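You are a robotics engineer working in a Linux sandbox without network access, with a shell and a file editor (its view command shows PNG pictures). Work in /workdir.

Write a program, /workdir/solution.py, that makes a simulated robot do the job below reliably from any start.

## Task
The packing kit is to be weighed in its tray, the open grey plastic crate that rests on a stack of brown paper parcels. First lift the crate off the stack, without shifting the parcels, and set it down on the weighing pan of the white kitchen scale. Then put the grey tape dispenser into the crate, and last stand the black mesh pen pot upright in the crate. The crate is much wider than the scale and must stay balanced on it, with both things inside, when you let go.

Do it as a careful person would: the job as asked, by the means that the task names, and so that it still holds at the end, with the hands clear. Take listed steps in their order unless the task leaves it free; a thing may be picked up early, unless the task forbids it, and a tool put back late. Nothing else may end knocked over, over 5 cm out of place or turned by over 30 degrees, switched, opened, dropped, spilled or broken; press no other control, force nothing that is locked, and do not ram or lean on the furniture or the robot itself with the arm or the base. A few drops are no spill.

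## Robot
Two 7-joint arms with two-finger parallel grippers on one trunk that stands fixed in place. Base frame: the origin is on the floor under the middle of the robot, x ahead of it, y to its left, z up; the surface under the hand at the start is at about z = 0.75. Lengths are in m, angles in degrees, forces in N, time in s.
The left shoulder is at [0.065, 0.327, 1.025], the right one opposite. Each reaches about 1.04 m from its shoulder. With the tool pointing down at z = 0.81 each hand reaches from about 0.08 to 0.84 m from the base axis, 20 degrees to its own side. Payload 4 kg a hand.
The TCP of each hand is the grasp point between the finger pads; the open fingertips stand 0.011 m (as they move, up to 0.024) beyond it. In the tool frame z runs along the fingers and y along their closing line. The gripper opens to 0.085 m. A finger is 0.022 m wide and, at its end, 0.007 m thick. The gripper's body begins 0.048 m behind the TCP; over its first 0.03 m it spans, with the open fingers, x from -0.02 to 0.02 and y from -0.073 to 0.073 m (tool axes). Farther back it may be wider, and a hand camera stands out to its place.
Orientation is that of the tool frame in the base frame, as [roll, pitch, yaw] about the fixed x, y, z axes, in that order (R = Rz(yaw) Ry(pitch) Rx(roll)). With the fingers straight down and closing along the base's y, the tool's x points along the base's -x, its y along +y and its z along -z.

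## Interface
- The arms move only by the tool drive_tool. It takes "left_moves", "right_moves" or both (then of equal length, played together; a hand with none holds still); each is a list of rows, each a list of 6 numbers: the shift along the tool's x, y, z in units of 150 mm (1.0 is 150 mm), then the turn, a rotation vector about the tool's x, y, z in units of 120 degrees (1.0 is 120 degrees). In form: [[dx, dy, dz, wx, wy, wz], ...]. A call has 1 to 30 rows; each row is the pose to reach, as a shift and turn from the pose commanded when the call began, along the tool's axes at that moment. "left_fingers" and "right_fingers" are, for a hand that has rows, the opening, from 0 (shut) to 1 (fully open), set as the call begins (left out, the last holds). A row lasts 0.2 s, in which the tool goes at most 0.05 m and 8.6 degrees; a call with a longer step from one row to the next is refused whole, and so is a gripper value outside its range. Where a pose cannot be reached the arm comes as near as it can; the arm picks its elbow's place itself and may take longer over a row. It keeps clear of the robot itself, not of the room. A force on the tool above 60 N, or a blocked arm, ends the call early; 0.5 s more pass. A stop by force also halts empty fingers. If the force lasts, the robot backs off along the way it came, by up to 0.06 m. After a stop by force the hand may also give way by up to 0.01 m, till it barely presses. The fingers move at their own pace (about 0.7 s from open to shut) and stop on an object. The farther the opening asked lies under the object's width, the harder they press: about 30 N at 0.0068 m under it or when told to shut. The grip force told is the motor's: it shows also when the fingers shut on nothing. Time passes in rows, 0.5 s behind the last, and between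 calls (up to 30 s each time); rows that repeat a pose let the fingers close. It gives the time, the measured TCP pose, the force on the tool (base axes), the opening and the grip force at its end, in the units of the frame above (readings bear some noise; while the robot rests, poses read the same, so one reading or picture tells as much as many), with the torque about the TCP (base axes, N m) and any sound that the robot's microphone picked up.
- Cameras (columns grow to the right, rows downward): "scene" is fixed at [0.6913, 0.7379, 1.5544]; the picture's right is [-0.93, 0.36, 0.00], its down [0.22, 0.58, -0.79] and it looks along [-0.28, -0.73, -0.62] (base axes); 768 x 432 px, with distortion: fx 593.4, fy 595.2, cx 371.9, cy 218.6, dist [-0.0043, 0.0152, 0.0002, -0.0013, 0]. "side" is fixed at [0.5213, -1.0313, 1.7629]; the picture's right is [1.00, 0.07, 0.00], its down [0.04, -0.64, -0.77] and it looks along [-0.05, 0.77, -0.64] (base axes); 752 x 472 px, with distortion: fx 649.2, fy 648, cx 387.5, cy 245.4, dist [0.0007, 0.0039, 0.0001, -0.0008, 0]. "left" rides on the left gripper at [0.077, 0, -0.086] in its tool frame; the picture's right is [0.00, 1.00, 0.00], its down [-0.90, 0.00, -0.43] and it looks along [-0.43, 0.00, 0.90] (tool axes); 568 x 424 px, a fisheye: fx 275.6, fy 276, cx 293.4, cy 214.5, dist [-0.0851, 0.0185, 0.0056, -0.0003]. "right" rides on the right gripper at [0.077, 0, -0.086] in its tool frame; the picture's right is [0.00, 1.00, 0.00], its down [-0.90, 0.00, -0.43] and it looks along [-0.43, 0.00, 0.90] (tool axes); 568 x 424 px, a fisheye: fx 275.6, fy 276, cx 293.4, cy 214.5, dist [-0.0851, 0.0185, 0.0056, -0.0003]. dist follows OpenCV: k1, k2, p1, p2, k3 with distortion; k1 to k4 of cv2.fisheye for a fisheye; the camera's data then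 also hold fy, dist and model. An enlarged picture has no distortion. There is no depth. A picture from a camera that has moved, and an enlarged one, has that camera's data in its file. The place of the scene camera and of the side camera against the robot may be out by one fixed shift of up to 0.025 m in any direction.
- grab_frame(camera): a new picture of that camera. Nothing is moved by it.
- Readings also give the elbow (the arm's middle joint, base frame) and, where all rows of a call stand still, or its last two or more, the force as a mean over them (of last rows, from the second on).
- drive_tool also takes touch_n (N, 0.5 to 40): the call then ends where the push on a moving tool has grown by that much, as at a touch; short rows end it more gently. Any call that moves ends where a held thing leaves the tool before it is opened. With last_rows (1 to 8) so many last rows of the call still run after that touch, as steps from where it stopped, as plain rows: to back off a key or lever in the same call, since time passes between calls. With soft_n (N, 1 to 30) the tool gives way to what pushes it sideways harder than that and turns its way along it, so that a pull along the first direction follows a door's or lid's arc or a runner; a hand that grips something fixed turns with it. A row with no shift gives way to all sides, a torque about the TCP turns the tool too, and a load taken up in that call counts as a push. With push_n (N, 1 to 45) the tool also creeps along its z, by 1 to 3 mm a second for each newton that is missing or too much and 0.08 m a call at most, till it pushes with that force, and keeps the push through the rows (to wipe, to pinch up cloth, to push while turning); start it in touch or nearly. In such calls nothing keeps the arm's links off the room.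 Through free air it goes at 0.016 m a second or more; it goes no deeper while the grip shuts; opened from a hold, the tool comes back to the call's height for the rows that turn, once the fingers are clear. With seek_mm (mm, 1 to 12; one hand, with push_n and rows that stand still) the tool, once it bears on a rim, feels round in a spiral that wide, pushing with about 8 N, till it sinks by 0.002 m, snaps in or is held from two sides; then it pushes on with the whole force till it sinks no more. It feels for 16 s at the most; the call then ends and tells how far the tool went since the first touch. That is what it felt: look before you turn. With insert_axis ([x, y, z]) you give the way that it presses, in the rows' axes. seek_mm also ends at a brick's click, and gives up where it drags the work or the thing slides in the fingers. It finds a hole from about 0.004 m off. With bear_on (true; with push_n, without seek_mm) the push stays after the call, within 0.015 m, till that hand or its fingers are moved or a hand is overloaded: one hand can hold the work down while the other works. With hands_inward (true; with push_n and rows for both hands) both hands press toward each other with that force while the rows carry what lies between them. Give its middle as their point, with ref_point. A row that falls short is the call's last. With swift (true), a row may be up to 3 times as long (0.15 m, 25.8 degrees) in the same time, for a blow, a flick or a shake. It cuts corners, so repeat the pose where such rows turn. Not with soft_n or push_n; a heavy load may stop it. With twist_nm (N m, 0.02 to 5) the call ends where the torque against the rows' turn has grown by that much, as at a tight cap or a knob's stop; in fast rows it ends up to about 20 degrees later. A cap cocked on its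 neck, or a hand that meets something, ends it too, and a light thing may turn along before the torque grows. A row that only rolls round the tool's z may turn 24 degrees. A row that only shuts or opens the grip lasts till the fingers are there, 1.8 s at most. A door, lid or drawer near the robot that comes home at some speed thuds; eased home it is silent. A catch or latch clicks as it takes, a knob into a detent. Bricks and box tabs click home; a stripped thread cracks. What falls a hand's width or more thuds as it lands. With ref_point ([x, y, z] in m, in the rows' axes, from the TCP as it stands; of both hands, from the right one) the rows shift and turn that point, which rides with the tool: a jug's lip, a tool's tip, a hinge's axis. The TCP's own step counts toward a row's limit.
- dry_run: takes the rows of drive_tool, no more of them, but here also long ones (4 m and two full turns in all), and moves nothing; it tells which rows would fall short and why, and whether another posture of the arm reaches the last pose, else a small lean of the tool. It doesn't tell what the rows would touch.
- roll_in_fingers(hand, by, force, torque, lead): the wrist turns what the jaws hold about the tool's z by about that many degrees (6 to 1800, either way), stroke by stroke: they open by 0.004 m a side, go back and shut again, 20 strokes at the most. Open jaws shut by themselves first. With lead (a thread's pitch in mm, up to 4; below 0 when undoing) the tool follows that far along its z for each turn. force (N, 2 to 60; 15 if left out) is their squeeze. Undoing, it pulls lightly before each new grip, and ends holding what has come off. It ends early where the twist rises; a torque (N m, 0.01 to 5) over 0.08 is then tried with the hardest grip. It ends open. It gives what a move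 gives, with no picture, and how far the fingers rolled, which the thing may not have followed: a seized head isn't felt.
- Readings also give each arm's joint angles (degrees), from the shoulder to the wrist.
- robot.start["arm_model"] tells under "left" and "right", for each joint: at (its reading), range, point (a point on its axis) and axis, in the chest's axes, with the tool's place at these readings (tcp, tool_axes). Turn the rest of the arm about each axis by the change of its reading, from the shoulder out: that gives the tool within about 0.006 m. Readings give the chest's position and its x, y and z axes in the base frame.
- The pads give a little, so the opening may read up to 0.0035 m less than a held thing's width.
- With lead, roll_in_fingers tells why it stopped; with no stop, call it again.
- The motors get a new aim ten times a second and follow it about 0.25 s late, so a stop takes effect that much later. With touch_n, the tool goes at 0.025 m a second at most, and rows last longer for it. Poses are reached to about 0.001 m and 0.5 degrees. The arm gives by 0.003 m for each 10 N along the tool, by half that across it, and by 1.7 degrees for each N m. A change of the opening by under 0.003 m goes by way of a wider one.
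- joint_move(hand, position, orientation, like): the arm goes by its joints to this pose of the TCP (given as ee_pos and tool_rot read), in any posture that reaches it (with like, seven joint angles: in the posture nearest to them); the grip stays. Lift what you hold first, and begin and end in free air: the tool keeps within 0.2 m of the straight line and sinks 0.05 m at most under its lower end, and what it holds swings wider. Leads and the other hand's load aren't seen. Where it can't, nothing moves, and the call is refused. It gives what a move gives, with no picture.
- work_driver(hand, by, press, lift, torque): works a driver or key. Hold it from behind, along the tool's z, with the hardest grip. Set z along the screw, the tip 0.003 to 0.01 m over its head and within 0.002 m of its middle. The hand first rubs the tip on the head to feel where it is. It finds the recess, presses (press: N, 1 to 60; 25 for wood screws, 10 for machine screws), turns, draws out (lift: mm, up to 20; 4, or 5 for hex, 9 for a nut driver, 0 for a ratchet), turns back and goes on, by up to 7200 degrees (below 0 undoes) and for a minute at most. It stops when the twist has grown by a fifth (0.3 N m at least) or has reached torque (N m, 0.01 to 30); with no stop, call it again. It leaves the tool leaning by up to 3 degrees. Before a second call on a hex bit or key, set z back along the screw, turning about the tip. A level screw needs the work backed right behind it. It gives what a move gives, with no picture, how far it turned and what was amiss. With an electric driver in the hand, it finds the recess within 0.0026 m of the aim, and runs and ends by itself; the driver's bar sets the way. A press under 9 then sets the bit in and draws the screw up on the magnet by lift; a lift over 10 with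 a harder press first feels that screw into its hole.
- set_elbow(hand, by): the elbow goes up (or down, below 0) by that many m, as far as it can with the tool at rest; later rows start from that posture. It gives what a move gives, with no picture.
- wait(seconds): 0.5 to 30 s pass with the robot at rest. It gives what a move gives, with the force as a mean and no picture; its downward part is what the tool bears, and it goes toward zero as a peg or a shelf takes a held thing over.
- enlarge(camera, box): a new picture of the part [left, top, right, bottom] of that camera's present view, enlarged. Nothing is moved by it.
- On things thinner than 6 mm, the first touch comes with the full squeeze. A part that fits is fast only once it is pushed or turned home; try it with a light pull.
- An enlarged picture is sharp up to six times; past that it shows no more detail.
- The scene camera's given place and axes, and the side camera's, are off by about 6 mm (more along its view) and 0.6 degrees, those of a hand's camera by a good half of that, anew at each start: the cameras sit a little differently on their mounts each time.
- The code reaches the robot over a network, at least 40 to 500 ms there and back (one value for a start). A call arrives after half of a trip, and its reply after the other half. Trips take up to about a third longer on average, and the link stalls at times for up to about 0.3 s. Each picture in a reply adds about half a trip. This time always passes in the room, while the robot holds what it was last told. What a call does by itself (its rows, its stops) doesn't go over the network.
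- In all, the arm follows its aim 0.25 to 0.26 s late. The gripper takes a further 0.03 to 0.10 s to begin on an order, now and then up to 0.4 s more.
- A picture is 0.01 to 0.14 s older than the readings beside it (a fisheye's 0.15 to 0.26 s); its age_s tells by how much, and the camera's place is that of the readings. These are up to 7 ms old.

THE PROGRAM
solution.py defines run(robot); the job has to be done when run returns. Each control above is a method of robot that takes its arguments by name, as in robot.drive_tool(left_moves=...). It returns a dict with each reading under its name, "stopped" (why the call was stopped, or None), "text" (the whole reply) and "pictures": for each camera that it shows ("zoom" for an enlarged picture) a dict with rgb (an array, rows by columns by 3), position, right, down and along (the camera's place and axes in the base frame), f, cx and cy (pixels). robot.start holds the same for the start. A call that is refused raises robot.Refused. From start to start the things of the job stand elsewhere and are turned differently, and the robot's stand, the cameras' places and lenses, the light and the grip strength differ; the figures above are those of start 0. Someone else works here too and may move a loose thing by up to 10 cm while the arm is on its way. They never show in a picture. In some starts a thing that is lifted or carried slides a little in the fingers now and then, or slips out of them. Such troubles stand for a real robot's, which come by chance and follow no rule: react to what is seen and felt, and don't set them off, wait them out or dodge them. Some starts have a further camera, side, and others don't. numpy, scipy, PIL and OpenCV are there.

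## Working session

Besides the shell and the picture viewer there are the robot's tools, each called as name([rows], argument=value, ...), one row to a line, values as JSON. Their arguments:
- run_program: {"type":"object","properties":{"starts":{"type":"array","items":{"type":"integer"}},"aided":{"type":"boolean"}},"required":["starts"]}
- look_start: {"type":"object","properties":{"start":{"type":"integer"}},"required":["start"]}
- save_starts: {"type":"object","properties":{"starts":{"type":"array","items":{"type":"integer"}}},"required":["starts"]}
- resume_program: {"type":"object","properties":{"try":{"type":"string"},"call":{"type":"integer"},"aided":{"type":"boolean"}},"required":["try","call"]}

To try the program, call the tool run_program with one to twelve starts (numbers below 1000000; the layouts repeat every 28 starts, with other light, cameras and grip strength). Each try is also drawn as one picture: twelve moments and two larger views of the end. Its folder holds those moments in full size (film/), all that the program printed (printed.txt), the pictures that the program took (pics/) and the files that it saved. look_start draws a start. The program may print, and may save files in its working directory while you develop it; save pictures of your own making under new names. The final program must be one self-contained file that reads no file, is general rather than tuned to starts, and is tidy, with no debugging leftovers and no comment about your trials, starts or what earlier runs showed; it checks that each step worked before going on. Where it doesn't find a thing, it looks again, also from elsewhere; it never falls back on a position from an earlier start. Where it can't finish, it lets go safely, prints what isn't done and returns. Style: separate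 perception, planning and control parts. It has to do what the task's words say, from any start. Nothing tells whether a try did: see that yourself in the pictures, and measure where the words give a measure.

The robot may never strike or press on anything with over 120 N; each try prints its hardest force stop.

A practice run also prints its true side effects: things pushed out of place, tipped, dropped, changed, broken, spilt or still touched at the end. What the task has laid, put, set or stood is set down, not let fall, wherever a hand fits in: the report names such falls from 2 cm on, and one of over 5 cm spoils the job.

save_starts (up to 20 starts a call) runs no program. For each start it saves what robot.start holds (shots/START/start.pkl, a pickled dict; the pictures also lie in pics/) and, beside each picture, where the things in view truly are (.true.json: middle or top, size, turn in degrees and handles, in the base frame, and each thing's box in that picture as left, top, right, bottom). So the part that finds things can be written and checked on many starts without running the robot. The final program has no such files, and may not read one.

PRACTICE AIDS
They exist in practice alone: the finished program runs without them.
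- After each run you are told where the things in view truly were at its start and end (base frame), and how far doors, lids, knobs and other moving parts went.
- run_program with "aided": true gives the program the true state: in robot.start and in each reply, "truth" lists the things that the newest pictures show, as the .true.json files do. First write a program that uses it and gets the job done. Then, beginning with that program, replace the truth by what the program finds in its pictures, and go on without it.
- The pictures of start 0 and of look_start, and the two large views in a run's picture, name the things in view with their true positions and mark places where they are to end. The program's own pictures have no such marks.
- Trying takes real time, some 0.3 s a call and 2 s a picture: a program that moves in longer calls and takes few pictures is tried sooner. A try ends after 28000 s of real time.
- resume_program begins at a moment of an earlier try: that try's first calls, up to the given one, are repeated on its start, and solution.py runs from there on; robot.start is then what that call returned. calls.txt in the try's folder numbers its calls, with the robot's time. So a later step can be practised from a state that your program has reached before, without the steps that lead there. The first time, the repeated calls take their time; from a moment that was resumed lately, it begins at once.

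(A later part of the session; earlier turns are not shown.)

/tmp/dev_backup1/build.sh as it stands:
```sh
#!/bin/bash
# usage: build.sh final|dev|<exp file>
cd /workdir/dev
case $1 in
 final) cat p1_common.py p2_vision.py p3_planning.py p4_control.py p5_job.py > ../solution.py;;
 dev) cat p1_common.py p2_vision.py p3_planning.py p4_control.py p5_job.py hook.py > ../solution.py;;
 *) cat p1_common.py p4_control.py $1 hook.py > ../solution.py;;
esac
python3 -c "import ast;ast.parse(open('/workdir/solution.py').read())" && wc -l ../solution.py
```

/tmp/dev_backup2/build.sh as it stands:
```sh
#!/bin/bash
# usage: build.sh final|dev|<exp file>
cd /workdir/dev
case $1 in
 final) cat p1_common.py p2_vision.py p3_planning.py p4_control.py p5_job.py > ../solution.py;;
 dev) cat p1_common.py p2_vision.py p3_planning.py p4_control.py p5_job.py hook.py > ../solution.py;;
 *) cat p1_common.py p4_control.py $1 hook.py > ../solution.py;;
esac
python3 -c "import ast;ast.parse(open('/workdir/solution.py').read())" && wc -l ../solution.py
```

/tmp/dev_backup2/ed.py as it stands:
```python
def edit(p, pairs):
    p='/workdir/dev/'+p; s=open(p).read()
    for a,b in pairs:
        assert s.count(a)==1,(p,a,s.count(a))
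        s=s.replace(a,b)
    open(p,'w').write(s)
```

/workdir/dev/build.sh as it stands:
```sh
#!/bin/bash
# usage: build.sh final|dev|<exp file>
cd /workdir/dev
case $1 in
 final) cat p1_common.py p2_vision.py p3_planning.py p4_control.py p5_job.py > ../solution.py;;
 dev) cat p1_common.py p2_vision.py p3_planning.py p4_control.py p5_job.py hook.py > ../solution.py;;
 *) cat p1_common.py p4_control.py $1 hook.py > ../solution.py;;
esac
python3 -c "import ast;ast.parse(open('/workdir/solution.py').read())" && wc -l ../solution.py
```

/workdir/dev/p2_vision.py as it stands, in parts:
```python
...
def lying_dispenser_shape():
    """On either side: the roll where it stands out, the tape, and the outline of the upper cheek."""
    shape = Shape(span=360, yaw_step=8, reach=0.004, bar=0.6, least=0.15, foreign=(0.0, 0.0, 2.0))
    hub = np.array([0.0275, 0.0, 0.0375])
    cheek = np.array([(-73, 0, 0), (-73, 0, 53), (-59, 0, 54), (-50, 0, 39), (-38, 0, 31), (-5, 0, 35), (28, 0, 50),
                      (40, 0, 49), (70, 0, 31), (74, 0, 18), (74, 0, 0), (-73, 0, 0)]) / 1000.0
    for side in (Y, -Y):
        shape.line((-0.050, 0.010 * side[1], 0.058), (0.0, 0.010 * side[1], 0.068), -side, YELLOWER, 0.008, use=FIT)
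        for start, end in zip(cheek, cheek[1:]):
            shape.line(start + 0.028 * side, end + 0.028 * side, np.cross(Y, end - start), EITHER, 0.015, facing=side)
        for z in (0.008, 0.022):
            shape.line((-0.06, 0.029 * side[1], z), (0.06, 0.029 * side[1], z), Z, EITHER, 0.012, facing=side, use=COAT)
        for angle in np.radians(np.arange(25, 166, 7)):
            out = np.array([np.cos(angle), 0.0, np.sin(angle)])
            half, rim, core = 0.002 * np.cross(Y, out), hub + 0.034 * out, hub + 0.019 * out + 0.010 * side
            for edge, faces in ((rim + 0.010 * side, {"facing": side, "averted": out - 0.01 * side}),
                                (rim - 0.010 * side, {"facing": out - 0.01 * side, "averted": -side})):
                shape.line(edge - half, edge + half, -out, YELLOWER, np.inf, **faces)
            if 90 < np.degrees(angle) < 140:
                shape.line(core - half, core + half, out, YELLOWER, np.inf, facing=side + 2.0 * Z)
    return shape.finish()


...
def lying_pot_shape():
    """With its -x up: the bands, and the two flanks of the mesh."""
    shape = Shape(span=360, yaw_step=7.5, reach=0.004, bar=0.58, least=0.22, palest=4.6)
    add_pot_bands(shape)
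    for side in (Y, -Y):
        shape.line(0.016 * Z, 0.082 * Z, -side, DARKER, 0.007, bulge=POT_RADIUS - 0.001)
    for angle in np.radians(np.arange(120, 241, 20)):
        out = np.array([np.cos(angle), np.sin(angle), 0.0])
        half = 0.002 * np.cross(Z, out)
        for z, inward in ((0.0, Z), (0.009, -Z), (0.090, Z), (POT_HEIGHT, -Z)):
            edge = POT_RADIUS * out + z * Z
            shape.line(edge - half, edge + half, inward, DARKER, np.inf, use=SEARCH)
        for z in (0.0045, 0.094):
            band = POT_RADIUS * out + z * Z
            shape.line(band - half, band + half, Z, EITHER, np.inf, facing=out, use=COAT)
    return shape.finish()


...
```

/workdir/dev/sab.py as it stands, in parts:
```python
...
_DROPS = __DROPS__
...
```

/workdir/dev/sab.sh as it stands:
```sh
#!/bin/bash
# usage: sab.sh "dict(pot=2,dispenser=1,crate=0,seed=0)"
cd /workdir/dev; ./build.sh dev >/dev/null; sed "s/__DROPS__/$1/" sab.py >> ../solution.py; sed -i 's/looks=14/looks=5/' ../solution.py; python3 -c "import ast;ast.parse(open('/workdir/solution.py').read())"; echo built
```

```bash
cd /workdir/dev; cat p5_job.py; cat hook.py; cat sab.py; cat brief.sh
```

```text
# ======================================================================================
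# The job
# ======================================================================================

class Job:
    """Does whichever step is next till all is seen to be done."""

    STEPS_ALLOWED = 30
    REPEATS_ALLOWED = 5     # of one and the same setback

    def __init__(self, robot):
        self.body, self.scene = Body(robot), Scene()
        self.things = self.scene.things
        self.eyes = Eyes(robot, self.body)
        self.arms = {hand: Arm(hand, robot.start) for hand in HANDS}
        self.pilot = Pilot(self.body, self.arms, self.eyes, self.scene)
        self.porter = Porter(self.pilot)
        self.tried = []     # the tool poses of the grasps that came to nothing

    # ---- Looking ----

    def find(self, kind, views=(), likely=None, looks=14):
        """Finds a thing in the given views, else by looking at its likely place, else at one place after another."""
        views = list(views)
        if self.scene.spot(kind, views):
            return
        near = self.things.get("scale", self.body.tool("right"))[:3, 3] if likely is None else likely
        for count in range(looks):
            if likely is not None and count < 2:
                point = np.array([*near[:2], support_height(self.things, near) + 0.05])
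            else:
                point = next_place_to_search(views, obstacles(self.things), near)
            views.append(self.pilot.look_at(point, eyes_used=[view.eye for view in views]))
            if self.scene.spot(kind, views[-1:]):
                return
        raise Setback(f"the {kind} is nowhere to be seen")

    def survey(self):
        """Finds everything, and on the way the errors of the cameras' mounts."""
        for hand in HANDS:
            self.pilot.unwind(hand)
        for kind in ("crate", "scale"):
            self.find(kind, self.eyes.views)
        for hand, kind in (("right", "scale"), ("left", "crate")):
            self.pilot.look_at(place(self.things[kind], 0.03 * Z), hand, turned_by=80.0)
        self.find("stack", self.eyes.views, likely=part_way(self.things["crate"], self.things["scale"], 0.65)[:3, 3])
        landmarks = {kind: levelled(kind, self.things[kind]) for kind in ("crate", "stack", "scale")}
        self.things.update(self.eyes.calibrate(landmarks))
        self.things["crate"] = right_way_round(self.eyes.views, self.things)
        with suppress(Setback):
            self.find("fan", self.eyes.views, looks=4)
        for kind in LOOSE:
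            self.find(kind, self.eyes.views)
        self.scene.surveyed = True

    def inspect(self):
        """Looks at the scale's front, which the crate leaves free, and then into the crate from above."""
        self.pilot.rest("left")
        front = place(self.things["scale"], BUTTON_MIDDLE * (1.2, 0.0, 1.2))
        self.scene.confirm(self.pilot.look_at(front, "right"), "scale")
        view = self.pilot.look_at(place(self.things["crate"], 0.02 * Z), "right")
        for kind in ("crate", *self.packed()):
            self.scene.confirm(view, kind)

    def packed(self):
        return [kind for kind in LOOSE if {kind, "crate"} <= set(self.things) and is_in_crate(self.things, kind)]

    # ---- The crate ----

    def move_crate(self):
        berth = plan_berth(self.things)
        for kind in LOOSE:
            if is_in_the_way(self.arms.values(), self.things, kind, berth):
                self.set_aside(kind, berth)
                return
        home = level_pose(*place(self.things["stack"], STACK_SIZE * Z), yaw_of(self.things["crate"]))
        self.porter.take(BY_THE_WALLS, *self.choose_wall_grasps(berth))
        for kind in self.packed():
            self.scene.lose(kind)
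        self.porter.deliver(berth, home)
        self.inspect()

    def choose_wall_grasps(self, berth):
        """A grasp for each hand by which the arms can take the crate all the way, and the ways there."""
        crate, hold = self.things["crate"], BY_THE_WALLS
        start = lifted(crate)
        stations = np.array([crate, *thing_line(start, over(berth, start[2, 3]), 0.1), berth])
        lefts, rights = (wall_grasps(self.arms[hand], crate, berth)[:4] for hand in HANDS)
        for left, right in sorted(np.ndindex(len(lefts), len(rights)), key=sum):
            grasps = {"left": lefts[left], "right": rights[right]}
            ways = {hand: self.arms[hand].route(self.body.tool(hand), crate @ grasp @ hold.back_off,
                                                hand_balls(hold.opening), self.scene.solids(), FREE)
                    for hand, grasp in grasps.items()}
            if (all(way is not None for way in ways.values())
                    and self.body.can_follow(ways, {hand: stations @ grasp for hand, grasp in grasps.items()})):
                return grasps, ways
        raise Stuck("the hands can't reach the crate")

    # ---- The dispenser and the pot ----

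    def set_aside(self, kind, berth):
        """Moves a thing to a near place on the bare table, from which it can be taken with the crate in its berth."""
        print(f"The {kind} is set aside first.")
        frame, eyes_used = self.things[kind], []
        holds = [USUAL_HOLD[kind], *([BY_THE_GIRTH] if kind == "pot" and is_lying(frame) else [])]
        # The black pot is best kept on the ground on which it was seen.
        same_ground = "pot" if kind == "pot" and support_height(self.things, frame[:3, 3]) == TABLE_Z else "scale"
        for within, anchor in ((0.2, same_ground), (0.25, same_ground), (0.35, "scale"), (0.6, "scale")):
            if within < 0.3:
                point = place(frame, 0.03 * Z)
            else:
                point = next_place_to_search(self.eyes.views, [*self.scene.solids(), footprint(berth)], frame[:3, 3])
            view = self.pilot.look_at(point, eyes_used=eyes_used)
            eyes_used.append(view.eye)
            self.scene.glance(view, [kind])
            bare = self.scene.clutter = BareTable(self.eyes.views, self.things, kind, anchor)
            for hold in holds:
                spots = spots_on_table(self.arms.values(), self.things, hold, berth, bare, within)
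                if self.transfer(hold, spots, [footprint(berth)]):
                    return
        raise Stuck(f"there is no way to set the {kind} aside")

    def pack(self, kind):
        hold = USUAL_HOLD[kind]
        if not self.transfer(hold, spots_in_crate(self.things, hold)):
            self.set_aside(kind, self.things["crate"])

    def transfer(self, hold, spots, kept_free=()):
        """Takes a loose thing to the best of the spots that it can get to. Tells whether there was one."""
        kind, tools = hold.kind, {hand: self.body.tool(hand) for hand in HANDS}
        for plan in plan_transfers(self.arms.values(), tools, self.scene, hold, spots, self.tried, kept_free):
            hand = plan.arm.hand
            self.pilot.rest(OTHER[hand])
            taking, setting = self.things[kind] @ plan.grasp, plan.spot @ plan.grasp
            way = self.pilot.way_to(hand, taking @ hold.back_off, hold.opening)
            onward = laden_way(plan.arm, hold, plan.grasp, taking, plan.spot,
                               self.pilot.solids_round(hand, without=(kind,)), self.scene.clutter)
            if way is None or onward is None:
                continue
            if self.body.can_follow(*({hand: np.array(leg)} for leg in (way, [taking], onward, [setting]))):
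                self.tried.append(taking)
                self.porter.take(hold, {hand: plan.grasp}, {hand: way})
                self.porter.deliver(plan.spot, home=self.things[kind])
                self.tried.clear()
                self.scene.confirm(self.eyes.look(hand), kind)
                return True
        return False

    # ---- The whole ----

    def undone(self):
        """The things that aren't known to have been set down where they belong, in the task's order."""
        done = set(self.packed())
        if {"crate", "scale"} <= set(self.things) and crate_is_on_pan(self.things):
            done.add("crate")
        return [kind for kind in ("crate", *LOOSE) if kind not in done or kind in self.scene.dropped]

    def next_step(self):
        """Does one step, and tells whether the job was then seen to be done."""
        self.porter.abandon()
        if not self.scene.surveyed:
            self.survey()
        for kind, last in list(self.scene.lost.items()):
            self.find(kind, likely=last[:3, 3])
        steps = self.undone()
        if not steps:
            self.inspect()
            return not self.undone()
        if steps[0] == "crate":
            self.move_crate()
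        else:
            self.pack(steps[0])
        return False

    def withdraw(self):
        """Leaves both hands empty and clear of everything."""
        with suppress(Setback):
            self.porter.abandon()
        for hand in HANDS:
            with suppress(Setback):
                self.pilot.rest(hand)

    def work(self):
        setbacks = Counter()
        for _ in range(self.STEPS_ALLOWED):
            try:
                if self.next_step():
                    return
            except Setback as setback:
                print(f"Setback: {setback}.")
                setbacks[str(setback)] += 1
                if setbacks[str(setback)] > self.REPEATS_ALLOWED:
                    return
                if isinstance(setback, Stuck):
                    self.withdraw()
                if isinstance(setback, Blocked):
                    for kind in LOOSE:
                        self.scene.lose(kind)


def run(robot):
    job = Job(robot)
    try:
        job.work()
    finally:
        job.withdraw()
    wants = {"crate": "the crate isn't seen to be set down on the scale's pan",
             "dispenser": "the tape dispenser isn't seen to be set down in the crate",
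             "pot": "the pen pot isn't seen to be stood upright in the crate"}
    left = [wants[kind] for kind in job.undone()]
    print("Not done: " + "; ".join(left) + "." if left else "Done: the kit stands in its crate on the scale.")


# ---- development only ----
import pickle as _pickle, time as _time, traceback as _tb
_state = {'n': 0, 't': 0.0, 'depth': 0, 'truth': {}}
def _log(*a):
    with open('log.txt', 'a') as f: print(f"[{_state['n']:3d} {_state['t']:6.1f}]" + ' ' * _state['depth'], *a, file=f)
def _fmt(x):
    if isinstance(x, np.ndarray) and x.shape == (4, 4): return f"({x[0,3]:.4f},{x[1,3]:.4f},{x[2,3]:.4f} y{yaw_of(x):.1f} t{tilt_of(x):.1f})"
    if isinstance(x, Sighting): return f"<{x.kind} {_fmt(x.frame)} {x.score:.2f}/{x.seen:.2f}>"
    if isinstance(x, View): return f"<view {x.hand} {getattr(x,'call','')}>"
    if isinstance(x, (float, np.floating)): return f"{x:.4f}"
    if isinstance(x, (str, bool, int, np.bool_)) or x is None: return str(x)
    if isinstance(x, Arm): return x.hand
    if isinstance(x, Hold): return x.kind + ('-girth' if x is BY_THE_GIRTH else '')
    return '.'
def _trace(owner, name):
    f = getattr(owner, name) if owner else globals()[name]
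    def g(*a, **k):
        args = ' '.join(s for s in map(_fmt, a) if s != '.')
        quiet = name in ('track', 'recognise', 'can_follow', 'plan_berth', 'is_in_the_way', 'spot', 'confirm', 'weigh', 'is_still_there', 'right_way_round')
        if not quiet: _log(name, args)
        if name == 'calibrate': _state['cal'] = 1
        _state['depth'] += 1; t = _time.process_time()
        try: r = f(*a, **k)
        except Exception as e:
            _state['depth'] -= 1; _log(name, args if quiet else '', 'RAISED', repr(e)); raise
        _state['depth'] -= 1; t = _time.process_time() - t
        if quiet and not (name == 'can_follow' and r) and not (name == 'track' and _state.get('cal')): _log(name, args, '->', _fmt(r), f"{t:.1f}s" if t > 1 else '')
        if name in ('survey', 'inspect'): _log('THINGS', {k: _fmt(v) for k, v in a[0].things.items()})
        if name == 'calibrate': _state['cal'] = 0; _log('MOUNTS', {h: (np.round(m[:3,3]*1000,1).tolist(), np.round(Rotation.from_matrix(m[:3,:3]).as_rotvec(degrees=True),2).tolist()) for h, m in a[0].mounts.items()})
        if name == 'look': r.call = _state['n']
        return r
    if owner: setattr(owner, name, g)
    else: globals()[name] = g
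for _c, _ns in ((Job, 'find survey inspect move_crate set_aside pack transfer withdraw'), (Scene, 'spot confirm'), (Pilot, 'rest look_at'),
                (Porter, 'take grip retake_crate bring_crate bring_thing lower set_down let_go'), (Body, 'change_posture weigh')):
    for _n in _ns.split(): _trace(_c, _n)
for _n in 'track recognise plan_berth is_in_the_way is_still_there right_way_round'.split(): _trace(None, _n)
_trace(Body, 'can_follow'); _trace(Eyes, 'calibrate'); _trace(Eyes, 'look')
class _Recorder:
    def __init__(s, robot):
        s._r = robot; s.Refused = robot.Refused; s.start = robot.start; s._f = open('record.pkl', 'wb'); s._put('start', {}, robot.start)
    def _put(s, name, args, rep):
        if isinstance(rep, dict):
            _state['t'] = rep.get('time_s', _state['t'])
            if rep.get('stopped') or 'heard' in rep['text']: _log('!', (rep.get('stopped') or '')[:90], [l for l in rep['text'].splitlines() if 'heard' in l])
            if name == 'dry_run' and 'fall short' in rep['text']: _log('!', rep['text'][:300].replace('\n', ' '))
            for t in rep.get('truth') or []:
                if t['name'] in ('delivery crate', 'tape dispenser', 'pen pot', 'kitchen scale pan'):
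                    v = (t.get('centre') or t.get('top'), t.get('yaw'), t.get('tilt'))
                    if _state['truth'].get(t['name']) != v and name in ('start', 'grab_frame'): _log('   TRUE', t['name'], *v); _state['truth'][t['name']] = v
            if rep.get('pictures'):
                rep = dict(rep); rep['pictures'] = {k: dict(v, rgb=cv2.imencode('.png', v['rgb'])[1]) for k, v in rep['pictures'].items() if name == 'grab_frame' or (name == 'start' and k in HANDS)}
        _pickle.dump((name, args, rep), s._f); s._f.flush()
    def __getattr__(s, name):
        def call(**a):
            _state['n'] += 1
            try: rep = getattr(s._r, name)(**a)
            except s.Refused as e:
                s._put(name, a, 'REFUSED ' + str(e)); _log('! REFUSED', e); raise
            s._put(name, a, rep); return rep
        return call
_run = run
def run(robot):
    try: _run(_Recorder(robot))
    except Exception:
        _log(_tb.format_exc()); print(_tb.format_exc()[-700:])
# ---- development only: lets things fall on purpose, to practise the recovery ----
_DROPS = __DROPS__
Job.REPEATS_ALLOWED = 3
Job.find.__closure__  # traced
_rng = [None]
_carry = Porter.carry
def _sab_carry(self, frames, touch=None):
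    import inspect as _i
    kind = self.hold.kind; callers = [f.function for f in _i.stack()[1:4]]
    if _rng[0] is None: _rng[0] = np.random.default_rng(int(abs(self.body.robot.start['right_ee_pos'][0]) * 1e4) + _DROPS.get('seed', 0))
    rng = _rng[0]
    if kind == 'crate': due = 'bring_crate' in callers and len(frames) > 4 and rng.random() < 0.45
    else: due = 'bring_thing' in callers and self.hold is not BY_THE_GIRTH and frames[:, 2, 3].max() > 0.87
    if not (due and _DROPS.get(kind, 0) > 0): return _carry(self, frames, touch)
    _DROPS[kind] -= 1
    frames = np.asarray(frames); k = max(1, int(rng.uniform(0.2, 0.98) * (len(frames) - 3)))
    hands = list(self.grasps) if kind != 'crate' or _DROPS.get('both') else [HANDS[rng.integers(2)]]
    _carry(self, frames[:k]); _log('SABOTAGE', kind, hands, k, len(frames), _fmt(frames[k]))
    a = {f'{h}_moves': self.body._rows(h, frames[k:k + 3] @ g) for h, g in self.grasps.items()}
    a.update({f'{h}_fingers': min(1.0, (self.body.opening(h) + (0.016 if kind == 'crate' else 0.008)) / FULL_OPENING) for h in hands})
    self.body.readings = self.body.robot.drive_tool(**a)
    self.body.readings = self.body.robot.wait(seconds=1.0)
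    self.body.set_fingers(hands, 0.0)
    self.scene.things[kind] = self.held_pose()
    raise Slip('SABOTAGE slip %d' % _DROPS[kind])
Porter.carry = _sab_carry
#!/bin/bash
# usage: brief.sh RUN [from [to]]  -- the main events of a run
grep -E "TRUE (pen|tape|deliv)|RAISED|set_down|take |SABOT|spot .*True|retake|heard|fall short|REFUSED|Error|is_still_there.*False" /workdir/runs/$1/log.txt | awk -v a=${2:-0} -v b=${3:-99999} '{n=substr($0,2,3)+0; if(n>=a && n<=b){ if($0~/RAISED/){k=$0; sub(/.*RAISED/,"",k); if(k==last) next; last=k} else last=""; print}}' | sed -E 's/ +/ /g; s/([0-9]\.[0-9]{3})[0-9]/\1/g; s/the commanded pose is now th//' | cut -c1-150
```

```bash
cd /workdir/dev; cat ed.py; python3 - <<'E'
from ed import edit
edit('p2_vision.py',[("reach=0.004, bar=0.6, least=0.15, foreign=(0.0, 0.0, 2.0))","reach=0.004, bar=0.62, least=0.2, foreign=(0.0, 0.0, 2.0))"),
("reach=0.004, bar=0.58, least=0.22, palest=4.6)","reach=0.004, bar=0.62, least=0.22, palest=4.6)")])
E
./sab.sh "dict(pot=0,dispenser=1,crate=0,seed=0)"; ls ../runs | tail -20; ls ../runs/014*/ | head -30
```

```text
def edit(p, pairs):
    p='/workdir/dev/'+p; s=open(p).read()
    for a,b in pairs:
        assert s.count(a)==1,(p,a,s.count(a))
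        s=s.replace(a,b)
    open(p,'w').write(s)
built
009_start22
009_start23
009_start4
010_start0
010_start21
010_start23
010_start4
011_start12
012_start0
012_start15
012_start16
012_start18
012_start25
012_start9
013_start18
013_start9
014_start10
014_start17
014_start3
014_start6
../runs/014_start10/:
calls.txt
film
film.png
log.txt
pics
printed.txt
record.pkl
solution.py

../runs/014_start17/:
calls.txt
film
film.png
log.txt
pics
printed.txt
record.pkl
solution.py

../runs/014_start3/:
calls.txt
film
film.png
log.txt
pics
printed.txt
record.pkl
solution.py
```

run_program(starts=[3,6,10], aided=true)

```text
start 3: the program ran to its end; ended at 300 s after 104 calls; force stops 0; side effects: none; picture: runs/015_start3/film.png
truly, at the start (base frame, m): delivery crate middle [0.46, 0.35, 0.92], turned -90.0 degrees; kitchen scale pan top [0.508, -0.05, 0.768], turned -90.0 degrees; tape dispenser middle [0.504, -0.406, 0.786], turned 90.0 degrees; crate top [0.46, 0.35, 0.872], turned -90.0 degrees; pen pot middle [0.9, 0.179, 0.799], turned -75.0 degrees; wrapped pack of box blanks middle [0.46, 0.35, 0.832], turned -90.0 degrees; kitchen scale tare button middle [0.404, -0.105, 0.769], slid to -0.0 (shut 0.0, open 0.002); kitchen scale middle [0.49, -0.05, 0.759], turned -90.0 degrees; wrapped pack of box blanks middle [0.46, 0.35, 0.777], turned -90.0 degrees; desk fan vanes middle [0.843, -0.04, 1.015], turned to -0.0 degrees (shut 0.0, open 180.0); top green box blank tuck flap middle [0.648, 0.413, 0.758], turned to -0.1 degrees (shut 90.0, open 0.0); green box blank tuck flap middle [0.645, 0.419, 0.754], turned to 0.0 degrees (shut 90.0, open 0.0); order card middle [0.6, -0.3, 0.75], turned -88.0 degrees; top green box blank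 left dust flap middle [0.72, 0.325, 0.758], turned to 0.0 degrees (shut 90.0, open 0.0); top green box blank lid middle [0.718, 0.414, 0.758], turned to 0.0 degrees (shut 90.0, open 0.0)
truly, at the end (base frame, m): delivery crate middle [0.559, -0.05, 0.828], turned -81.0 degrees; kitchen scale pan top [0.508, -0.05, 0.768], turned -90.0 degrees; tape dispenser middle [0.519, -0.087, 0.816], turned 90.0 degrees; crate top [0.559, -0.05, 0.78], turned -81.0 degrees; pen pot middle [0.589, 0.044, 0.829], turned -46.0 degrees; wrapped pack of box blanks middle [0.46, 0.35, 0.832], turned -90.0 degrees; wrapped pack of box blanks middle [0.46, 0.35, 0.777], turned -90.0 degrees
truly, parts that move: kitchen scale tare button slides from 0 (shut) to 2 (open) mm: -0 at the start, -0 to -0 on the way, -0 at the end; desk fan vanes turns from 0 (shut) to 180 (open) degrees: -0 at the start, -0 to -0 on the way, -0 at the end; top green box blank tuck flap turns from 90 (shut) to 0 (open) degrees: -0.1 at the start, -0.1 to -0.1 on the way, -0.1 at the end; green box blank tuck flap turns from 90 (shut) to 0 (open) degrees: 0 at the start, 0 to 0 on the way, 0 at the end; top green box blank left dust flap turns from 90 (shut) to 0 (open) degrees: 0 at the start, 0 to 0 on the way, 0 at the end; top green box blank lid turns from 90 (shut) to 0 (open) degrees: 0 at the start, 0 to 0 on the way, 0 at the end; green box blank right dust flap turns from 90 (shut) to 0 (open) degrees: -0 at the start, -0 to -0 on the way, -0 at the end; top green box blank right dust flap turns from 90 (shut) to 0 (open) degrees: -0 at the start, -0 to -0 on the way, -0 at the end
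Setback: SABOTAGE slip 0.
Done: the kit stands in its crate on the scale.

start 6: the program ran to its end; ended at 329 s after 123 calls; force stops 0; side effects: none; picture: runs/015_start6/film.png
truly, at the start (base frame, m): delivery crate middle [0.41, 0.3, 0.92], turned -90.0 degrees; kitchen scale pan top [0.458, -0.1, 0.768], turned -90.0 degrees; tape dispenser middle [0.397, -0.419, 0.786], turned -42.0 degrees; crate top [0.41, 0.3, 0.872], turned -90.0 degrees; pen pot middle [0.622, 0.171, 0.799], turned -18.0 degrees; wrapped pack of box blanks middle [0.41, 0.3, 0.832], turned -90.0 degrees; kitchen scale middle [0.44, -0.1, 0.759], turned -90.0 degrees; kitchen scale tare button middle [0.354, -0.155, 0.769], slid to -0.0 (shut 0.0, open 0.002); desk fan vanes middle [0.793, -0.09, 1.015], turned to -0.0 degrees (shut 0.0, open 180.0); wrapped pack of box blanks middle [0.41, 0.3, 0.777], turned -90.0 degrees; order card middle [0.55, -0.35, 0.75], turned -88.0 degrees
truly, at the end (base frame, m): delivery crate middle [0.512, -0.098, 0.828], turned -80.0 degrees; kitchen scale pan top [0.458, -0.1, 0.768], turned -90.0 degrees; tape dispenser middle [0.472, -0.134, 0.816], turned -45.0 degrees; crate top [0.512, -0.098, 0.78], turned -80.0 degrees; pen pot middle [0.502, -0.024, 0.829], turned -12.0 degrees; wrapped pack of box blanks middle [0.41, 0.3, 0.832], turned -90.0 degrees; ink pad middle [0.549, -0.505, 0.757], turned -90.0 degrees; marker pen middle [0.58, -0.62, 0.759], turned -2.0 degrees; sponge middle [0.58, -0.72, 0.766]
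truly, parts that move: kitchen scale tare button slides from 0 (shut) to 2 (open) mm: -0 at the start, -0 to -0 on the way, -0 at the end; desk fan vanes turns from 0 (shut) to 180 (open) degrees: -0 at the start, -0 to -0 on the way, -0 at the end; desk fan speed dial turns from 0 (shut) to 120 (open) degrees: 0 at the start, 0 to 0 on the way, 0 at the end; top green box blank tuck flap turns from 90 (shut) to 0 (open) degrees: -0.1 at the start, -0.1 to -0.1 on the way, -0.1 at the end; green box blank tuck flap turns from 90 (shut) to 0 (open) degrees: 0 at the start, 0 to 0 on the way, 0 at the end; green box blank tuck flap turns from 90 (shut) to 0 (open) degrees: 0 at the start, 0 to 0 on the way, 0 at the end; green box blank tuck flap turns from 90 (shut) to 0 (open) degrees: 0 at the start, 0 to 0 on the way, 0 at the end; top green box blank right dust flap turns from 90 (shut) to 0 (open) degrees: -0 at the start, -0 to -0 on the way, -0 at the end
Setback: the held thing slipped out of the fingers.
Setback: the held thing slipped out of the fingers.
Setback: the dispenser has moved.
Done: the kit stands in its crate on the scale.

start 10: the program ran to its end; ended at 333 s after 124 calls; force stops 0; side effects: none; picture: runs/015_start10/film.png
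truly, at the start (base frame, m): delivery crate middle [0.41, 0.3, 0.92], turned -90.0 degrees; kitchen scale pan top [0.458, -0.1, 0.768], turned -90.0 degrees; tape dispenser middle [0.33, -0.362, 0.786], turned -71.0 degrees; crate top [0.41, 0.3, 0.872], turned -90.0 degrees; pen pot middle [0.773, 0.137, 0.799], turned 123.0 degrees; kitchen scale middle [0.44, -0.1, 0.759], turned -90.0 degrees; kitchen scale tare button middle [0.354, -0.155, 0.769], slid to -0.0 (shut 0.0, open 0.002); wrapped pack of box blanks middle [0.41, 0.3, 0.832], turned -90.0 degrees; desk fan vanes middle [0.793, -0.09, 1.015], turned to -0.0 degrees (shut 0.0, open 180.0); wrapped pack of box blanks middle [0.41, 0.3, 0.777], turned -90.0 degrees; order card middle [0.55, -0.35, 0.75], turned -88.0 degrees; desk fan speed dial middle [0.765, -0.09, 0.797], turned to 0.0 degrees (shut 0.0, open 120.0)
truly, at the end (base frame, m): delivery crate middle [0.508, -0.101, 0.828], turned -81.0 degrees; kitchen scale pan top [0.458, -0.1, 0.768], turned -90.0 degrees; tape dispenser middle [0.467, -0.137, 0.816], turned -45.0 degrees; crate top [0.508, -0.101, 0.78], turned -81.0 degrees; pen pot middle [0.548, -0.039, 0.829], turned -1.0 degrees; wrapped pack of box blanks middle [0.41, 0.3, 0.832], turned -90.0 degrees; ink pad middle [0.549, -0.505, 0.757], turned -90.0 degrees; marker pen middle [0.58, -0.62, 0.759], turned -2.0 degrees; sponge middle [0.58, -0.72, 0.766]
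truly, parts that move: kitchen scale tare button slides from 0 (shut) to 2 (open) mm: -0 at the start, -0 to -0 on the way, -0 at the end; desk fan vanes turns from 0 (shut) to 180 (open) degrees: -0 at the start, -0 to -0 on the way, -0 at the end; desk fan speed dial turns from 0 (shut) to 120 (open) degrees: 0 at the start, 0 to 0 on the way, 0 at the end; top green box blank tuck flap turns from 90 (shut) to 0 (open) degrees: -0.1 at the start, -0.1 to -0 on the way, -0 at the end; green box blank tuck flap turns from 90 (shut) to 0 (open) degrees: 0 at the start, 0 to 0 on the way, 0 at the end; green box blank tuck flap turns from 90 (shut) to 0 (open) degrees: -0 at the start, -0 to -0 on the way, 0 at the end; green box blank right dust flap turns from 90 (shut) to 0 (open) degrees: -0 at the start, -0 to -0 on the way, -0 at the end; top green box blank right dust flap turns from 90 (shut) to 0 (open) degrees: -0 at the start, -0 to -0 on the way, -0 at the end
Setback: SABOTAGE slip 0.
Setback: the held thing slipped out of the fingers.
Setback: the pot has moved.
Setback: the pot has moved.
Done: the kit stands in its crate on the scale.
```

```bash
cd /workdir/dev; for s in 3 6 10; do echo == $s; ./brief.sh 015_start$s 45 | cut -c1-120 | head -40; done
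```

```text
== 3
[ 48 144.6] set_down (0.519,-0.085,0.780 y90.0 t0.0)
[ 49 148.5] SABOTAGE dispenser ['right'] 13 28 (0.505,-0.379,0.915 y89.6 t0.0)
[ 50 149.8] ! ['heard: thud']
[ 52 153.9] bring_thing RAISED Slip('SABOTAGE slip 0')
[ 58 163.4] TRUE tape dispenser [0.506, -0.398, 0.786] 91.0 0
[ 58 163.4] spot dispenser -> True 8.6s
[ 59 163.4] take dispenser
[ 65 186.8] set_down (0.519,-0.085,0.780 y90.0 t0.0)
[ 74 211.5] TRUE delivery crate [0.559, -0.05, 0.828] -81.0 0
[ 74 211.5] TRUE tape dispenser [0.519, -0.087, 0.816] 90.0 0
[ 77 221.9] take pot
[ 84 239.7] set_down (0.589,0.047,0.780 y30.0 t0.0)
[ 91 261.2] TRUE pen pot [0.589, 0.044, 0.829] -46.0 0
== 6
[ 55 167.0] TRUE delivery crate [0.512, -0.098, 0.828] -80.0 0
[ 59 170.9] take dispenser
[ 65 187.4] set_down (0.475,-0.135,0.780 y-45.0 t0.0)
[ 66 189.8] bring_thing RAISED Slip('the held thing slipped out of the fingers')
[ 72 198.9] TRUE tape dispenser [0.398, -0.417, 0.786] -42.0 0
[ 72 198.9] spot dispenser -> True 5.7s
[ 73 198.9] take dispenser
[ 76 215.1] confirm <view right 76> dispenser RAISED Setback('the dispenser has moved')
[ 77 215.1] take dispenser
[ 83 229.1] set_down (0.475,-0.135,0.780 y-45.0 t0.0)
[ 94 255.8] TRUE tape dispenser [0.472, -0.134, 0.816] -45.0 0
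[ 98 266.6] take pot
[105 282.4] set_down (0.501,-0.023,0.780 y0.0 t0.0)
[112 302.2] TRUE pen pot [0.502, -0.024, 0.829] -12.0 0
== 10
[ 45 124.3] set_down (0.466,-0.136,0.780 y-75.0 t0.0)
[ 46 127.2] SABOTAGE dispenser ['right'] 8 26 (0.329,-0.363,0.873 y-70.7 t0.0)
[ 47 128.5] ! ['heard: thud']
[ 49 132.6] bring_thing RAISED Slip('SABOTAGE slip 0')
[ 55 144.1] TRUE tape dispenser [0.327, -0.363, 0.786] -72.0 0
[ 58 157.7] spot dispenser -> True 5.9s
[ 59 157.7] take dispenser
[ 65 178.6] set_down (0.466,-0.136,0.780 y-45.0 t0.0)
[ 74 203.3] TRUE delivery crate [0.508, -0.101, 0.828] -81.0 0
[ 74 203.3] TRUE tape dispenser [0.467, -0.137, 0.816] -45.0 0
[ 78 216.3] take pot
[ 85 233.2] set_down (0.478,-0.013,0.780 y-30.0 t0.0)
[ 86 236.2] bring_thing RAISED Slip('the held thing slipped out of the fingers')
[ 92 247.3] TRUE pen pot [0.706, 0.214, 0.793] 67.0 84
[ 95 255.9] spot pot -> True 3.6s
[ 96 255.9] take pot
[ 99 267.3] confirm <view left 99> pot RAISED Setback('the pot has moved')
[100 267.3] take pot
[106 283.2] set_down (0.529,-0.050,0.780 y-30.0 t0.0)
[113 305.9] TRUE pen pot [0.548, -0.039, 0.829] -1.0 0
[113 305.9] confirm <view left 113> pot RAISED Setback('the pot has moved')
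```

```bash
cd /workdir/dev; ./brief.sh 015_start6 0 56 | cut -c1-140; sed -n '/\[ 72/,/\[ 77/p' ../runs/015_start6/log.txt | cut -c1-170; sed -n '/\[ 92/,/\[100/p' ../runs/015_start10/log.txt | cut -c1-170
```

```text
[ 0 0.0] TRUE delivery crate [0.41, 0.3, 0.92] -90.0 0
[ 0 0.0] TRUE tape dispenser [0.397, -0.419, 0.786] -42.0 0
[ 0 0.0] TRUE pen pot [0.622, 0.171, 0.799] -18.0 0
[ 0 0.0] spot crate -> True 2.7s
[ 0 0.0] spot scale -> True 1.5s
[ 6 14.0] spot stack -> True 
[ 6 14.0] spot fan -> True 1.5s
[ 6 14.0] spot dispenser -> True 16.4s
[ 6 14.0] spot pot -> True 8.7s
[ 7 14.0] take crate
[ 15 60.5] set_down (0.513,-0.098,0.768 y10.0 t0.0)
[ 17 63.0] TRUE delivery crate [0.41, 0.3, 0.949] -90.0 0
[ 18 66.0] bring_crate RAISED Slip('the held thing slipped out of the fingers')
[ 26 81.2] TRUE delivery crate [0.434, 0.211, 0.92] -88.0 0
[ 26 81.2] spot crate -> True 39.6s
[ 27 81.2] take crate
[ 35 128.5] set_down (0.513,-0.098,0.768 y10.0 t0.0)
[ 37 131.0] TRUE delivery crate [0.434, 0.212, 0.95] -88.0 0
[ 39 134.6] TRUE delivery crate [0.472, 0.056, 0.951] -84.0 1
[ 41 137.5] TRUE delivery crate [0.513, -0.098, 0.947] -80.0 1
[ 55 167.0] TRUE delivery crate [0.512, -0.098, 0.828] -80.0 0
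[ 72  198.9]       TRUE tape dispenser [0.398, -0.417, 0.786] -42.0 0
[ 72  198.9]   recognise <view right 72> dispenser (0.4059,-0.4189,0.9624 y-40.9 t0.0) 0.5000 True -> <dispenser (0.3931,-0.4125,0.7500 y138.0 t0.0) 0.70/0.58> 5.7s
[ 72  198.9]  spot dispenser -> True 5.7s
[ 72  198.9] pack dispenser
[ 72  198.9]  transfer dispenser
[ 72  198.9]   rest left
[ 73  198.9]   take dispenser
[ 75  215.1]    look right
[ 76  215.1]     track <view right 76> dispenser -> <dispenser (0.3951,-0.4142,0.7500 y138.4 t0.0) 0.58/0.45> 
[ 76  215.1]     recognise <view right 76> dispenser (0.3931,-0.4125,0.7500 y138.0 t0.0) 0.1300 -> <dispenser (0.4009,-0.4191,0.7500 y-41.7 t0.0) 0.92/0.75> 
[ 76  215.1]    confirm <view right 76> dispenser RAISED Setback('the dispenser has moved')
[ 76  215.1]   take  RAISED Setback('the dispenser has moved')
[ 76  215.1]  transfer  RAISED Setback('the dispenser has moved')
[ 76  215.1] pack  RAISED Setback('the dispenser has moved')
[ 76  215.1] pack dispenser
[ 76  215.1]  transfer dispenser
[ 76  215.1]   rest left
[ 77  215.1]   take dispenser
[ 92  247.3]       TRUE pen pot [0.706, 0.214, 0.793] 67.0 84
[ 92  247.3]   recognise <view left 92> pot (0.7328,0.1481,0.9509 y-4.2 t0.0) 0.5000 True -> None 5.3s
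[ 92  247.3]  spot pot -> False 5.3s
[ 92  247.3]  look_at 
[ 92  247.3]   rest right
[ 94  255.9]   look left
[ 95  255.9]   recognise <view left 95> pot (0.6582,0.1615,1.0467 y-4.2 t0.0) 0.5000 True -> <pot (0.7436,0.1789,0.7662 y146.3 t83.8) 0.64/0.34> 3.6s
[ 95  255.9]  spot pot -> True 3.6s
[ 95  255.9] pack pot
[ 95  255.9]  transfer pot
[ 95  255.9]   rest right
[ 96  255.9]   take pot
[ 98  267.3]    look left
[ 99  267.3]     track <view left 99> pot -> <pot (0.7374,0.1784,0.7902 y72.3 t85.0) 0.73/0.40> 
[ 99  267.3]     recognise <view left 99> pot (0.7436,0.1789,0.7662 y146.3 t83.8) 0.1300 -> None 1.0s
[ 99  267.3]    confirm <view left 99> pot RAISED Setback('the pot has moved')
[ 99  267.3]   take  RAISED Setback('the pot has moved')
[ 99  267.3]  transfer  RAISED Setback('the pot has moved')
[ 99  267.3] pack  RAISED Setback('the pot has moved')
[ 99  267.3] pack pot
[ 99  267.3]  transfer pot
[ 99  267.3]   rest right
[100  267.3]   take pot
```

```bash
cd /workdir/dev; ./sab.sh "dict(crate=1,both=1,seed=0)"
```

```text
built
```

run_program(starts=[1,2,7], aided=true)

```text
start 1: the program ran to its end; ended at 290 s after 114 calls; force stops 0; side effects: none; picture: runs/016_start1/film.png
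truly, at the start (base frame, m): delivery crate middle [0.46, 0.3, 0.92], turned -90.0 degrees; kitchen scale pan top [0.508, -0.1, 0.768], turned -90.0 degrees; tape dispenser middle [0.379, -0.492, 0.786], turned -178.0 degrees; crate top [0.46, 0.3, 0.872], turned -90.0 degrees; pen pot middle [0.69, 0.042, 0.799], turned 35.0 degrees; wrapped pack of box blanks middle [0.46, 0.3, 0.832], turned -90.0 degrees; kitchen scale tare button middle [0.404, -0.155, 0.769], slid to -0.0 (shut 0.0, open 0.002); wrapped pack of box blanks middle [0.46, 0.3, 0.777], turned -90.0 degrees; kitchen scale middle [0.49, -0.1, 0.759], turned -90.0 degrees; desk fan vanes middle [0.843, -0.09, 1.015], turned to -0.0 degrees (shut 0.0, open 180.0)
truly, at the end (base frame, m): delivery crate middle [0.563, -0.101, 0.828], turned -80.0 degrees; kitchen scale pan top [0.508, -0.1, 0.768], turned -90.0 degrees; tape dispenser middle [0.535, -0.135, 0.816], turned 180.0 degrees; crate top [0.563, -0.101, 0.78], turned -80.0 degrees; pen pot middle [0.517, -0.021, 0.829], turned 1.0 degrees; wrapped pack of box blanks middle [0.46, 0.3, 0.832], turned -90.0 degrees
truly, parts that move: kitchen scale tare button slides from 0 (shut) to 2 (open) mm: -0 at the start, -0 to -0 on the way, -0 at the end; desk fan vanes turns from 0 (shut) to 180 (open) degrees: -0 at the start, -0 to -0 on the way, -0 at the end; desk fan speed dial turns from 0 (shut) to 120 (open) degrees: 0 at the start, 0 to 0 on the way, 0 at the end; top green box blank tuck flap turns from 90 (shut) to 0 (open) degrees: -0.1 at the start, -0.1 to -0.1 on the way, -0.1 at the end; green box blank tuck flap turns from 90 (shut) to 0 (open) degrees: 0 at the start, 0 to 0 on the way, 0 at the end; top green box blank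 left dust flap turns from 90 (shut) to 0 (open) degrees: 0 at the start, 0 to 0 on the way, 0 at the end; top green box blank left back hook flap turns from 90 (shut) to 0 (open) degrees: -0 at the start, -0 to -0 on the way, -0 at the end; green box blank left back hook flap turns from 90 (shut) to 0 (open) degrees: -0 at the start, -0 to -0 on the way, -0 at the end
The pot is set aside first.
Setback: the dispenser has moved.
Done: the kit stands in its crate on the scale.

start 2: the program ran to its end; ended at 319 s after 122 calls; force stops 0; side effects: none; picture: runs/016_start2/film.png
truly, at the start (base frame, m): delivery crate middle [0.41, 0.3, 0.92], turned -90.0 degrees; kitchen scale pan top [0.458, -0.1, 0.768], turned -90.0 degrees; tape dispenser middle [0.428, -0.451, 0.786], turned 53.0 degrees; crate top [0.41, 0.3, 0.872], turned -90.0 degrees; pen pot middle [0.65, 0.154, 0.799], turned 153.0 degrees; wrapped pack of box blanks middle [0.41, 0.3, 0.832], turned -90.0 degrees; desk fan vanes middle [0.793, -0.09, 1.015], turned to -0.0 degrees (shut 0.0, open 180.0); kitchen scale middle [0.44, -0.1, 0.759], turned -90.0 degrees; kitchen scale tare button middle [0.354, -0.155, 0.769], slid to -0.0 (shut 0.0, open 0.002); wrapped pack of box blanks middle [0.41, 0.3, 0.777], turned -90.0 degrees
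truly, at the end (base frame, m): delivery crate middle [0.507, -0.103, 0.828], turned -80.0 degrees; kitchen scale pan top [0.458, -0.1, 0.768], turned -90.0 degrees; tape dispenser middle [0.468, -0.139, 0.816], turned 75.0 degrees; crate top [0.507, -0.103, 0.78], turned -80.0 degrees; pen pot middle [0.416, -0.011, 0.829], turned -179.0 degrees; wrapped pack of box blanks middle [0.41, 0.3, 0.832], turned -90.0 degrees; ink pad middle [0.549, -0.505, 0.757], turned -90.0 degrees; marker pen middle [0.58, -0.62, 0.759], turned -2.0 degrees; sponge middle [0.58, -0.72, 0.766]
truly, parts that move: desk fan vanes turns from 0 (shut) to 180 (open) degrees: -0 at the start, -0 to -0 on the way, -0 at the end; kitchen scale tare button slides from 0 (shut) to 2 (open) mm: -0 at the start, -0 to -0 on the way, -0 at the end; desk fan speed dial turns from 0 (shut) to 120 (open) degrees: 0 at the start, 0 to 0 on the way, 0 at the end; top green box blank tuck flap turns from 90 (shut) to 0 (open) degrees: -0.1 at the start, -0.1 to -0.1 on the way, -0.1 at the end; green box blank tuck flap turns from 90 (shut) to 0 (open) degrees: 0 at the start, 0 to 0 on the way, 0 at the end; top green box blank left dust flap turns from 90 (shut) to 0 (open) degrees: 0 at the start, 0 to 0 on the way, 0 at the end; top green box blank left back hook flap turns from 90 (shut) to 0 (open) degrees: -0 at the start, -0 to -0 on the way, -0 at the end; green box blank left back hook flap turns from 90 (shut) to 0 (open) degrees: -0 at the start, -0 to -0 on the way, -0 at the end
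The pot is set aside first.
Setback: the pot has moved.
The pot is set aside first.
The crate has slipped from the right hand, which takes hold again.
Done: the kit stands in its crate on the scale.

start 7: the program ran to its end; ended at 337 s after 130 calls; force stops 0; side effects: none; picture: runs/016_start7/film.png
truly, at the start (base frame, m): delivery crate middle [0.51, 0.25, 0.92], turned -90.0 degrees; kitchen scale pan top [0.558, -0.15, 0.768], turned -90.0 degrees; tape dispenser middle [0.485, -0.454, 0.786], turned 175.0 degrees; crate top [0.51, 0.25, 0.872], turned -90.0 degrees; pen pot middle [0.77, 0.066, 0.799], turned 53.0 degrees; wrapped pack of box blanks middle [0.51, 0.25, 0.832], turned -90.0 degrees; kitchen scale tare button middle [0.454, -0.205, 0.769], slid to -0.0 (shut 0.0, open 0.002); kitchen scale middle [0.54, -0.15, 0.759], turned -90.0 degrees; wrapped pack of box blanks middle [0.51, 0.25, 0.777], turned -90.0 degrees
truly, at the end (base frame, m): delivery crate middle [0.609, -0.15, 0.828], turned -81.0 degrees; kitchen scale pan top [0.558, -0.15, 0.768], turned -90.0 degrees; tape dispenser middle [0.585, -0.182, 0.816], turned -180.0 degrees; crate top [0.609, -0.15, 0.78], turned -81.0 degrees; pen pot middle [0.58, -0.079, 0.829], turned 78.0 degrees
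truly, parts that move: kitchen scale tare button slides from 0 (shut) to 2 (open) mm: -0 at the start, -0 to -0 on the way, -0 at the end; desk fan vanes turns from 0 (shut) to 180 (open) degrees: -0 at the start, -0 to -0 on the way, -0 at the end; top green box blank left dust flap turns from 90 (shut) to 0 (open) degrees: 0 at the start, 0 to 0 on the way, 0 at the end; top green box blank tuck flap turns from 90 (shut) to 0 (open) degrees: -0.1 at the start, -0.1 to -0.1 on the way, -0.1 at the end; green box blank tuck flap turns from 90 (shut) to 0 (open) degrees: 0 at the start, 0 to 0 on the way, 0 at the end; green box blank tuck flap turns from 90 (shut) to 0 (open) degrees: -0 at the start, -0 to -0 on the way, -0 at the end; top green box blank lid turns from 90 (shut) to 0 (open) degrees: 0 at the start, 0 to 0 on the way, 0 at the end; green box blank tuck flap turns from 90 (shut) to 0 (open) degrees: 0 at the start, 0 to 0 on the way, 0 at the end
The pot is set aside first.
Setback: SABOTAGE slip 0.
Done: the kit stands in its crate on the scale.
```

```bash
cd /workdir/dev; for s in 2 7; do echo == $s; ./brief.sh 016_start$s 25 85| grep -v "tape\|pen pot" | cut -c1-130 | head -24; done
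```

```text
== 2
[ 27 86.2] set_down (0.715,0.150,0.750 y30.0 t0.0)
[ 34 99.3] take crate
[ 43 120.0] set_down (0.511,-0.099,0.768 y10.0 t0.0)
[ 44 121.6] SABOTAGE crate ['left', 'right'] 3 7 (0.410,0.299,0.877 y-0.1 t0.0)
[ 47 126.4] bring_crate RAISED Slip('SABOTAGE slip 0')
[ 47 126.4] retake_crate right
[ 50 130.5] TRUE delivery crate [0.41, 0.299, 0.92] -90.0 0
[ 56 161.9] set_down (0.511,-0.099,0.768 y10.0 t0.0)
[ 58 164.3] TRUE delivery crate [0.411, 0.302, 0.949] -90.0 0
[ 60 168.1] TRUE delivery crate [0.459, 0.099, 0.95] -85.0 0
[ 62 171.6] TRUE delivery crate [0.51, -0.103, 0.951] -80.0 0
[ 74 198.1] TRUE delivery crate [0.507, -0.103, 0.828] -80.0 0
[ 78 202.1] take dispenser
[ 84 219.4] set_down (0.469,-0.138,0.780 y75.0 t0.0)
== 7
[ 27 89.1] take crate
[ 36 110.6] set_down (0.611,-0.147,0.768 y9.0 t0.0)
[ 38 113.0] TRUE delivery crate [0.509, 0.25, 0.95] -90.0 0
[ 39 115.0] SABOTAGE crate ['left', 'right'] 1 9 (0.521,0.207,0.890 y1.0 t0.1)
[ 42 119.7] bring_crate RAISED Slip('SABOTAGE slip 0')
[ 50 134.4] TRUE delivery crate [0.514, 0.231, 0.92] -89.0 0
[ 50 134.4] spot crate -> True 24.5s
[ 51 134.4] take crate
[ 59 175.5] set_down (0.611,-0.147,0.768 y9.0 t0.0)
[ 61 177.8] TRUE delivery crate [0.514, 0.233, 0.95] -89.0 0
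[ 63 181.7] TRUE delivery crate [0.562, 0.039, 0.95] -85.0 0
[ 65 184.9] TRUE delivery crate [0.609, -0.15, 0.949] -81.0 1
[ 81 216.2] TRUE delivery crate [0.609, -0.15, 0.828] -81.0 0
[ 85 220.0] take dispenser
```

```bash
cd /workdir/dev; python3 - <<'E'
from ed import edit
edit('sab.py',[("    if kind == 'crate': due = 'bring_crate' in callers and len(frames) > 4 and rng.random() < 0.45\n",
"""    if kind == 'crate':
        key = round(float(self.body.robot.start['right_ee_pos'][0]), 3)
        if 'y' not in _DROPS:
            share = rng.uniform(*_DROPS.get('share', (0.3, 1.0))); _DROPS['y'] = self.scene.things['stack'][1, 3] - 0.4 * share; print('share', round(share, 2))
        due = 'bring_crate' in callers and len(frames) > 2 and frames[-1][1, 3] <= _DROPS['y']
"""),
("    hands = list(self.grasps) if","    if kind == 'crate': k = max(1, min(int(np.argmax(frames[:, 1, 3] <= _DROPS.pop('y'))), len(frames) - 1))\n    hands = list(self.grasps) if")])
E
./sab.sh "dict(crate=1,both=1,share=(0.5,0.97),seed=0)"
```

```text
built
```

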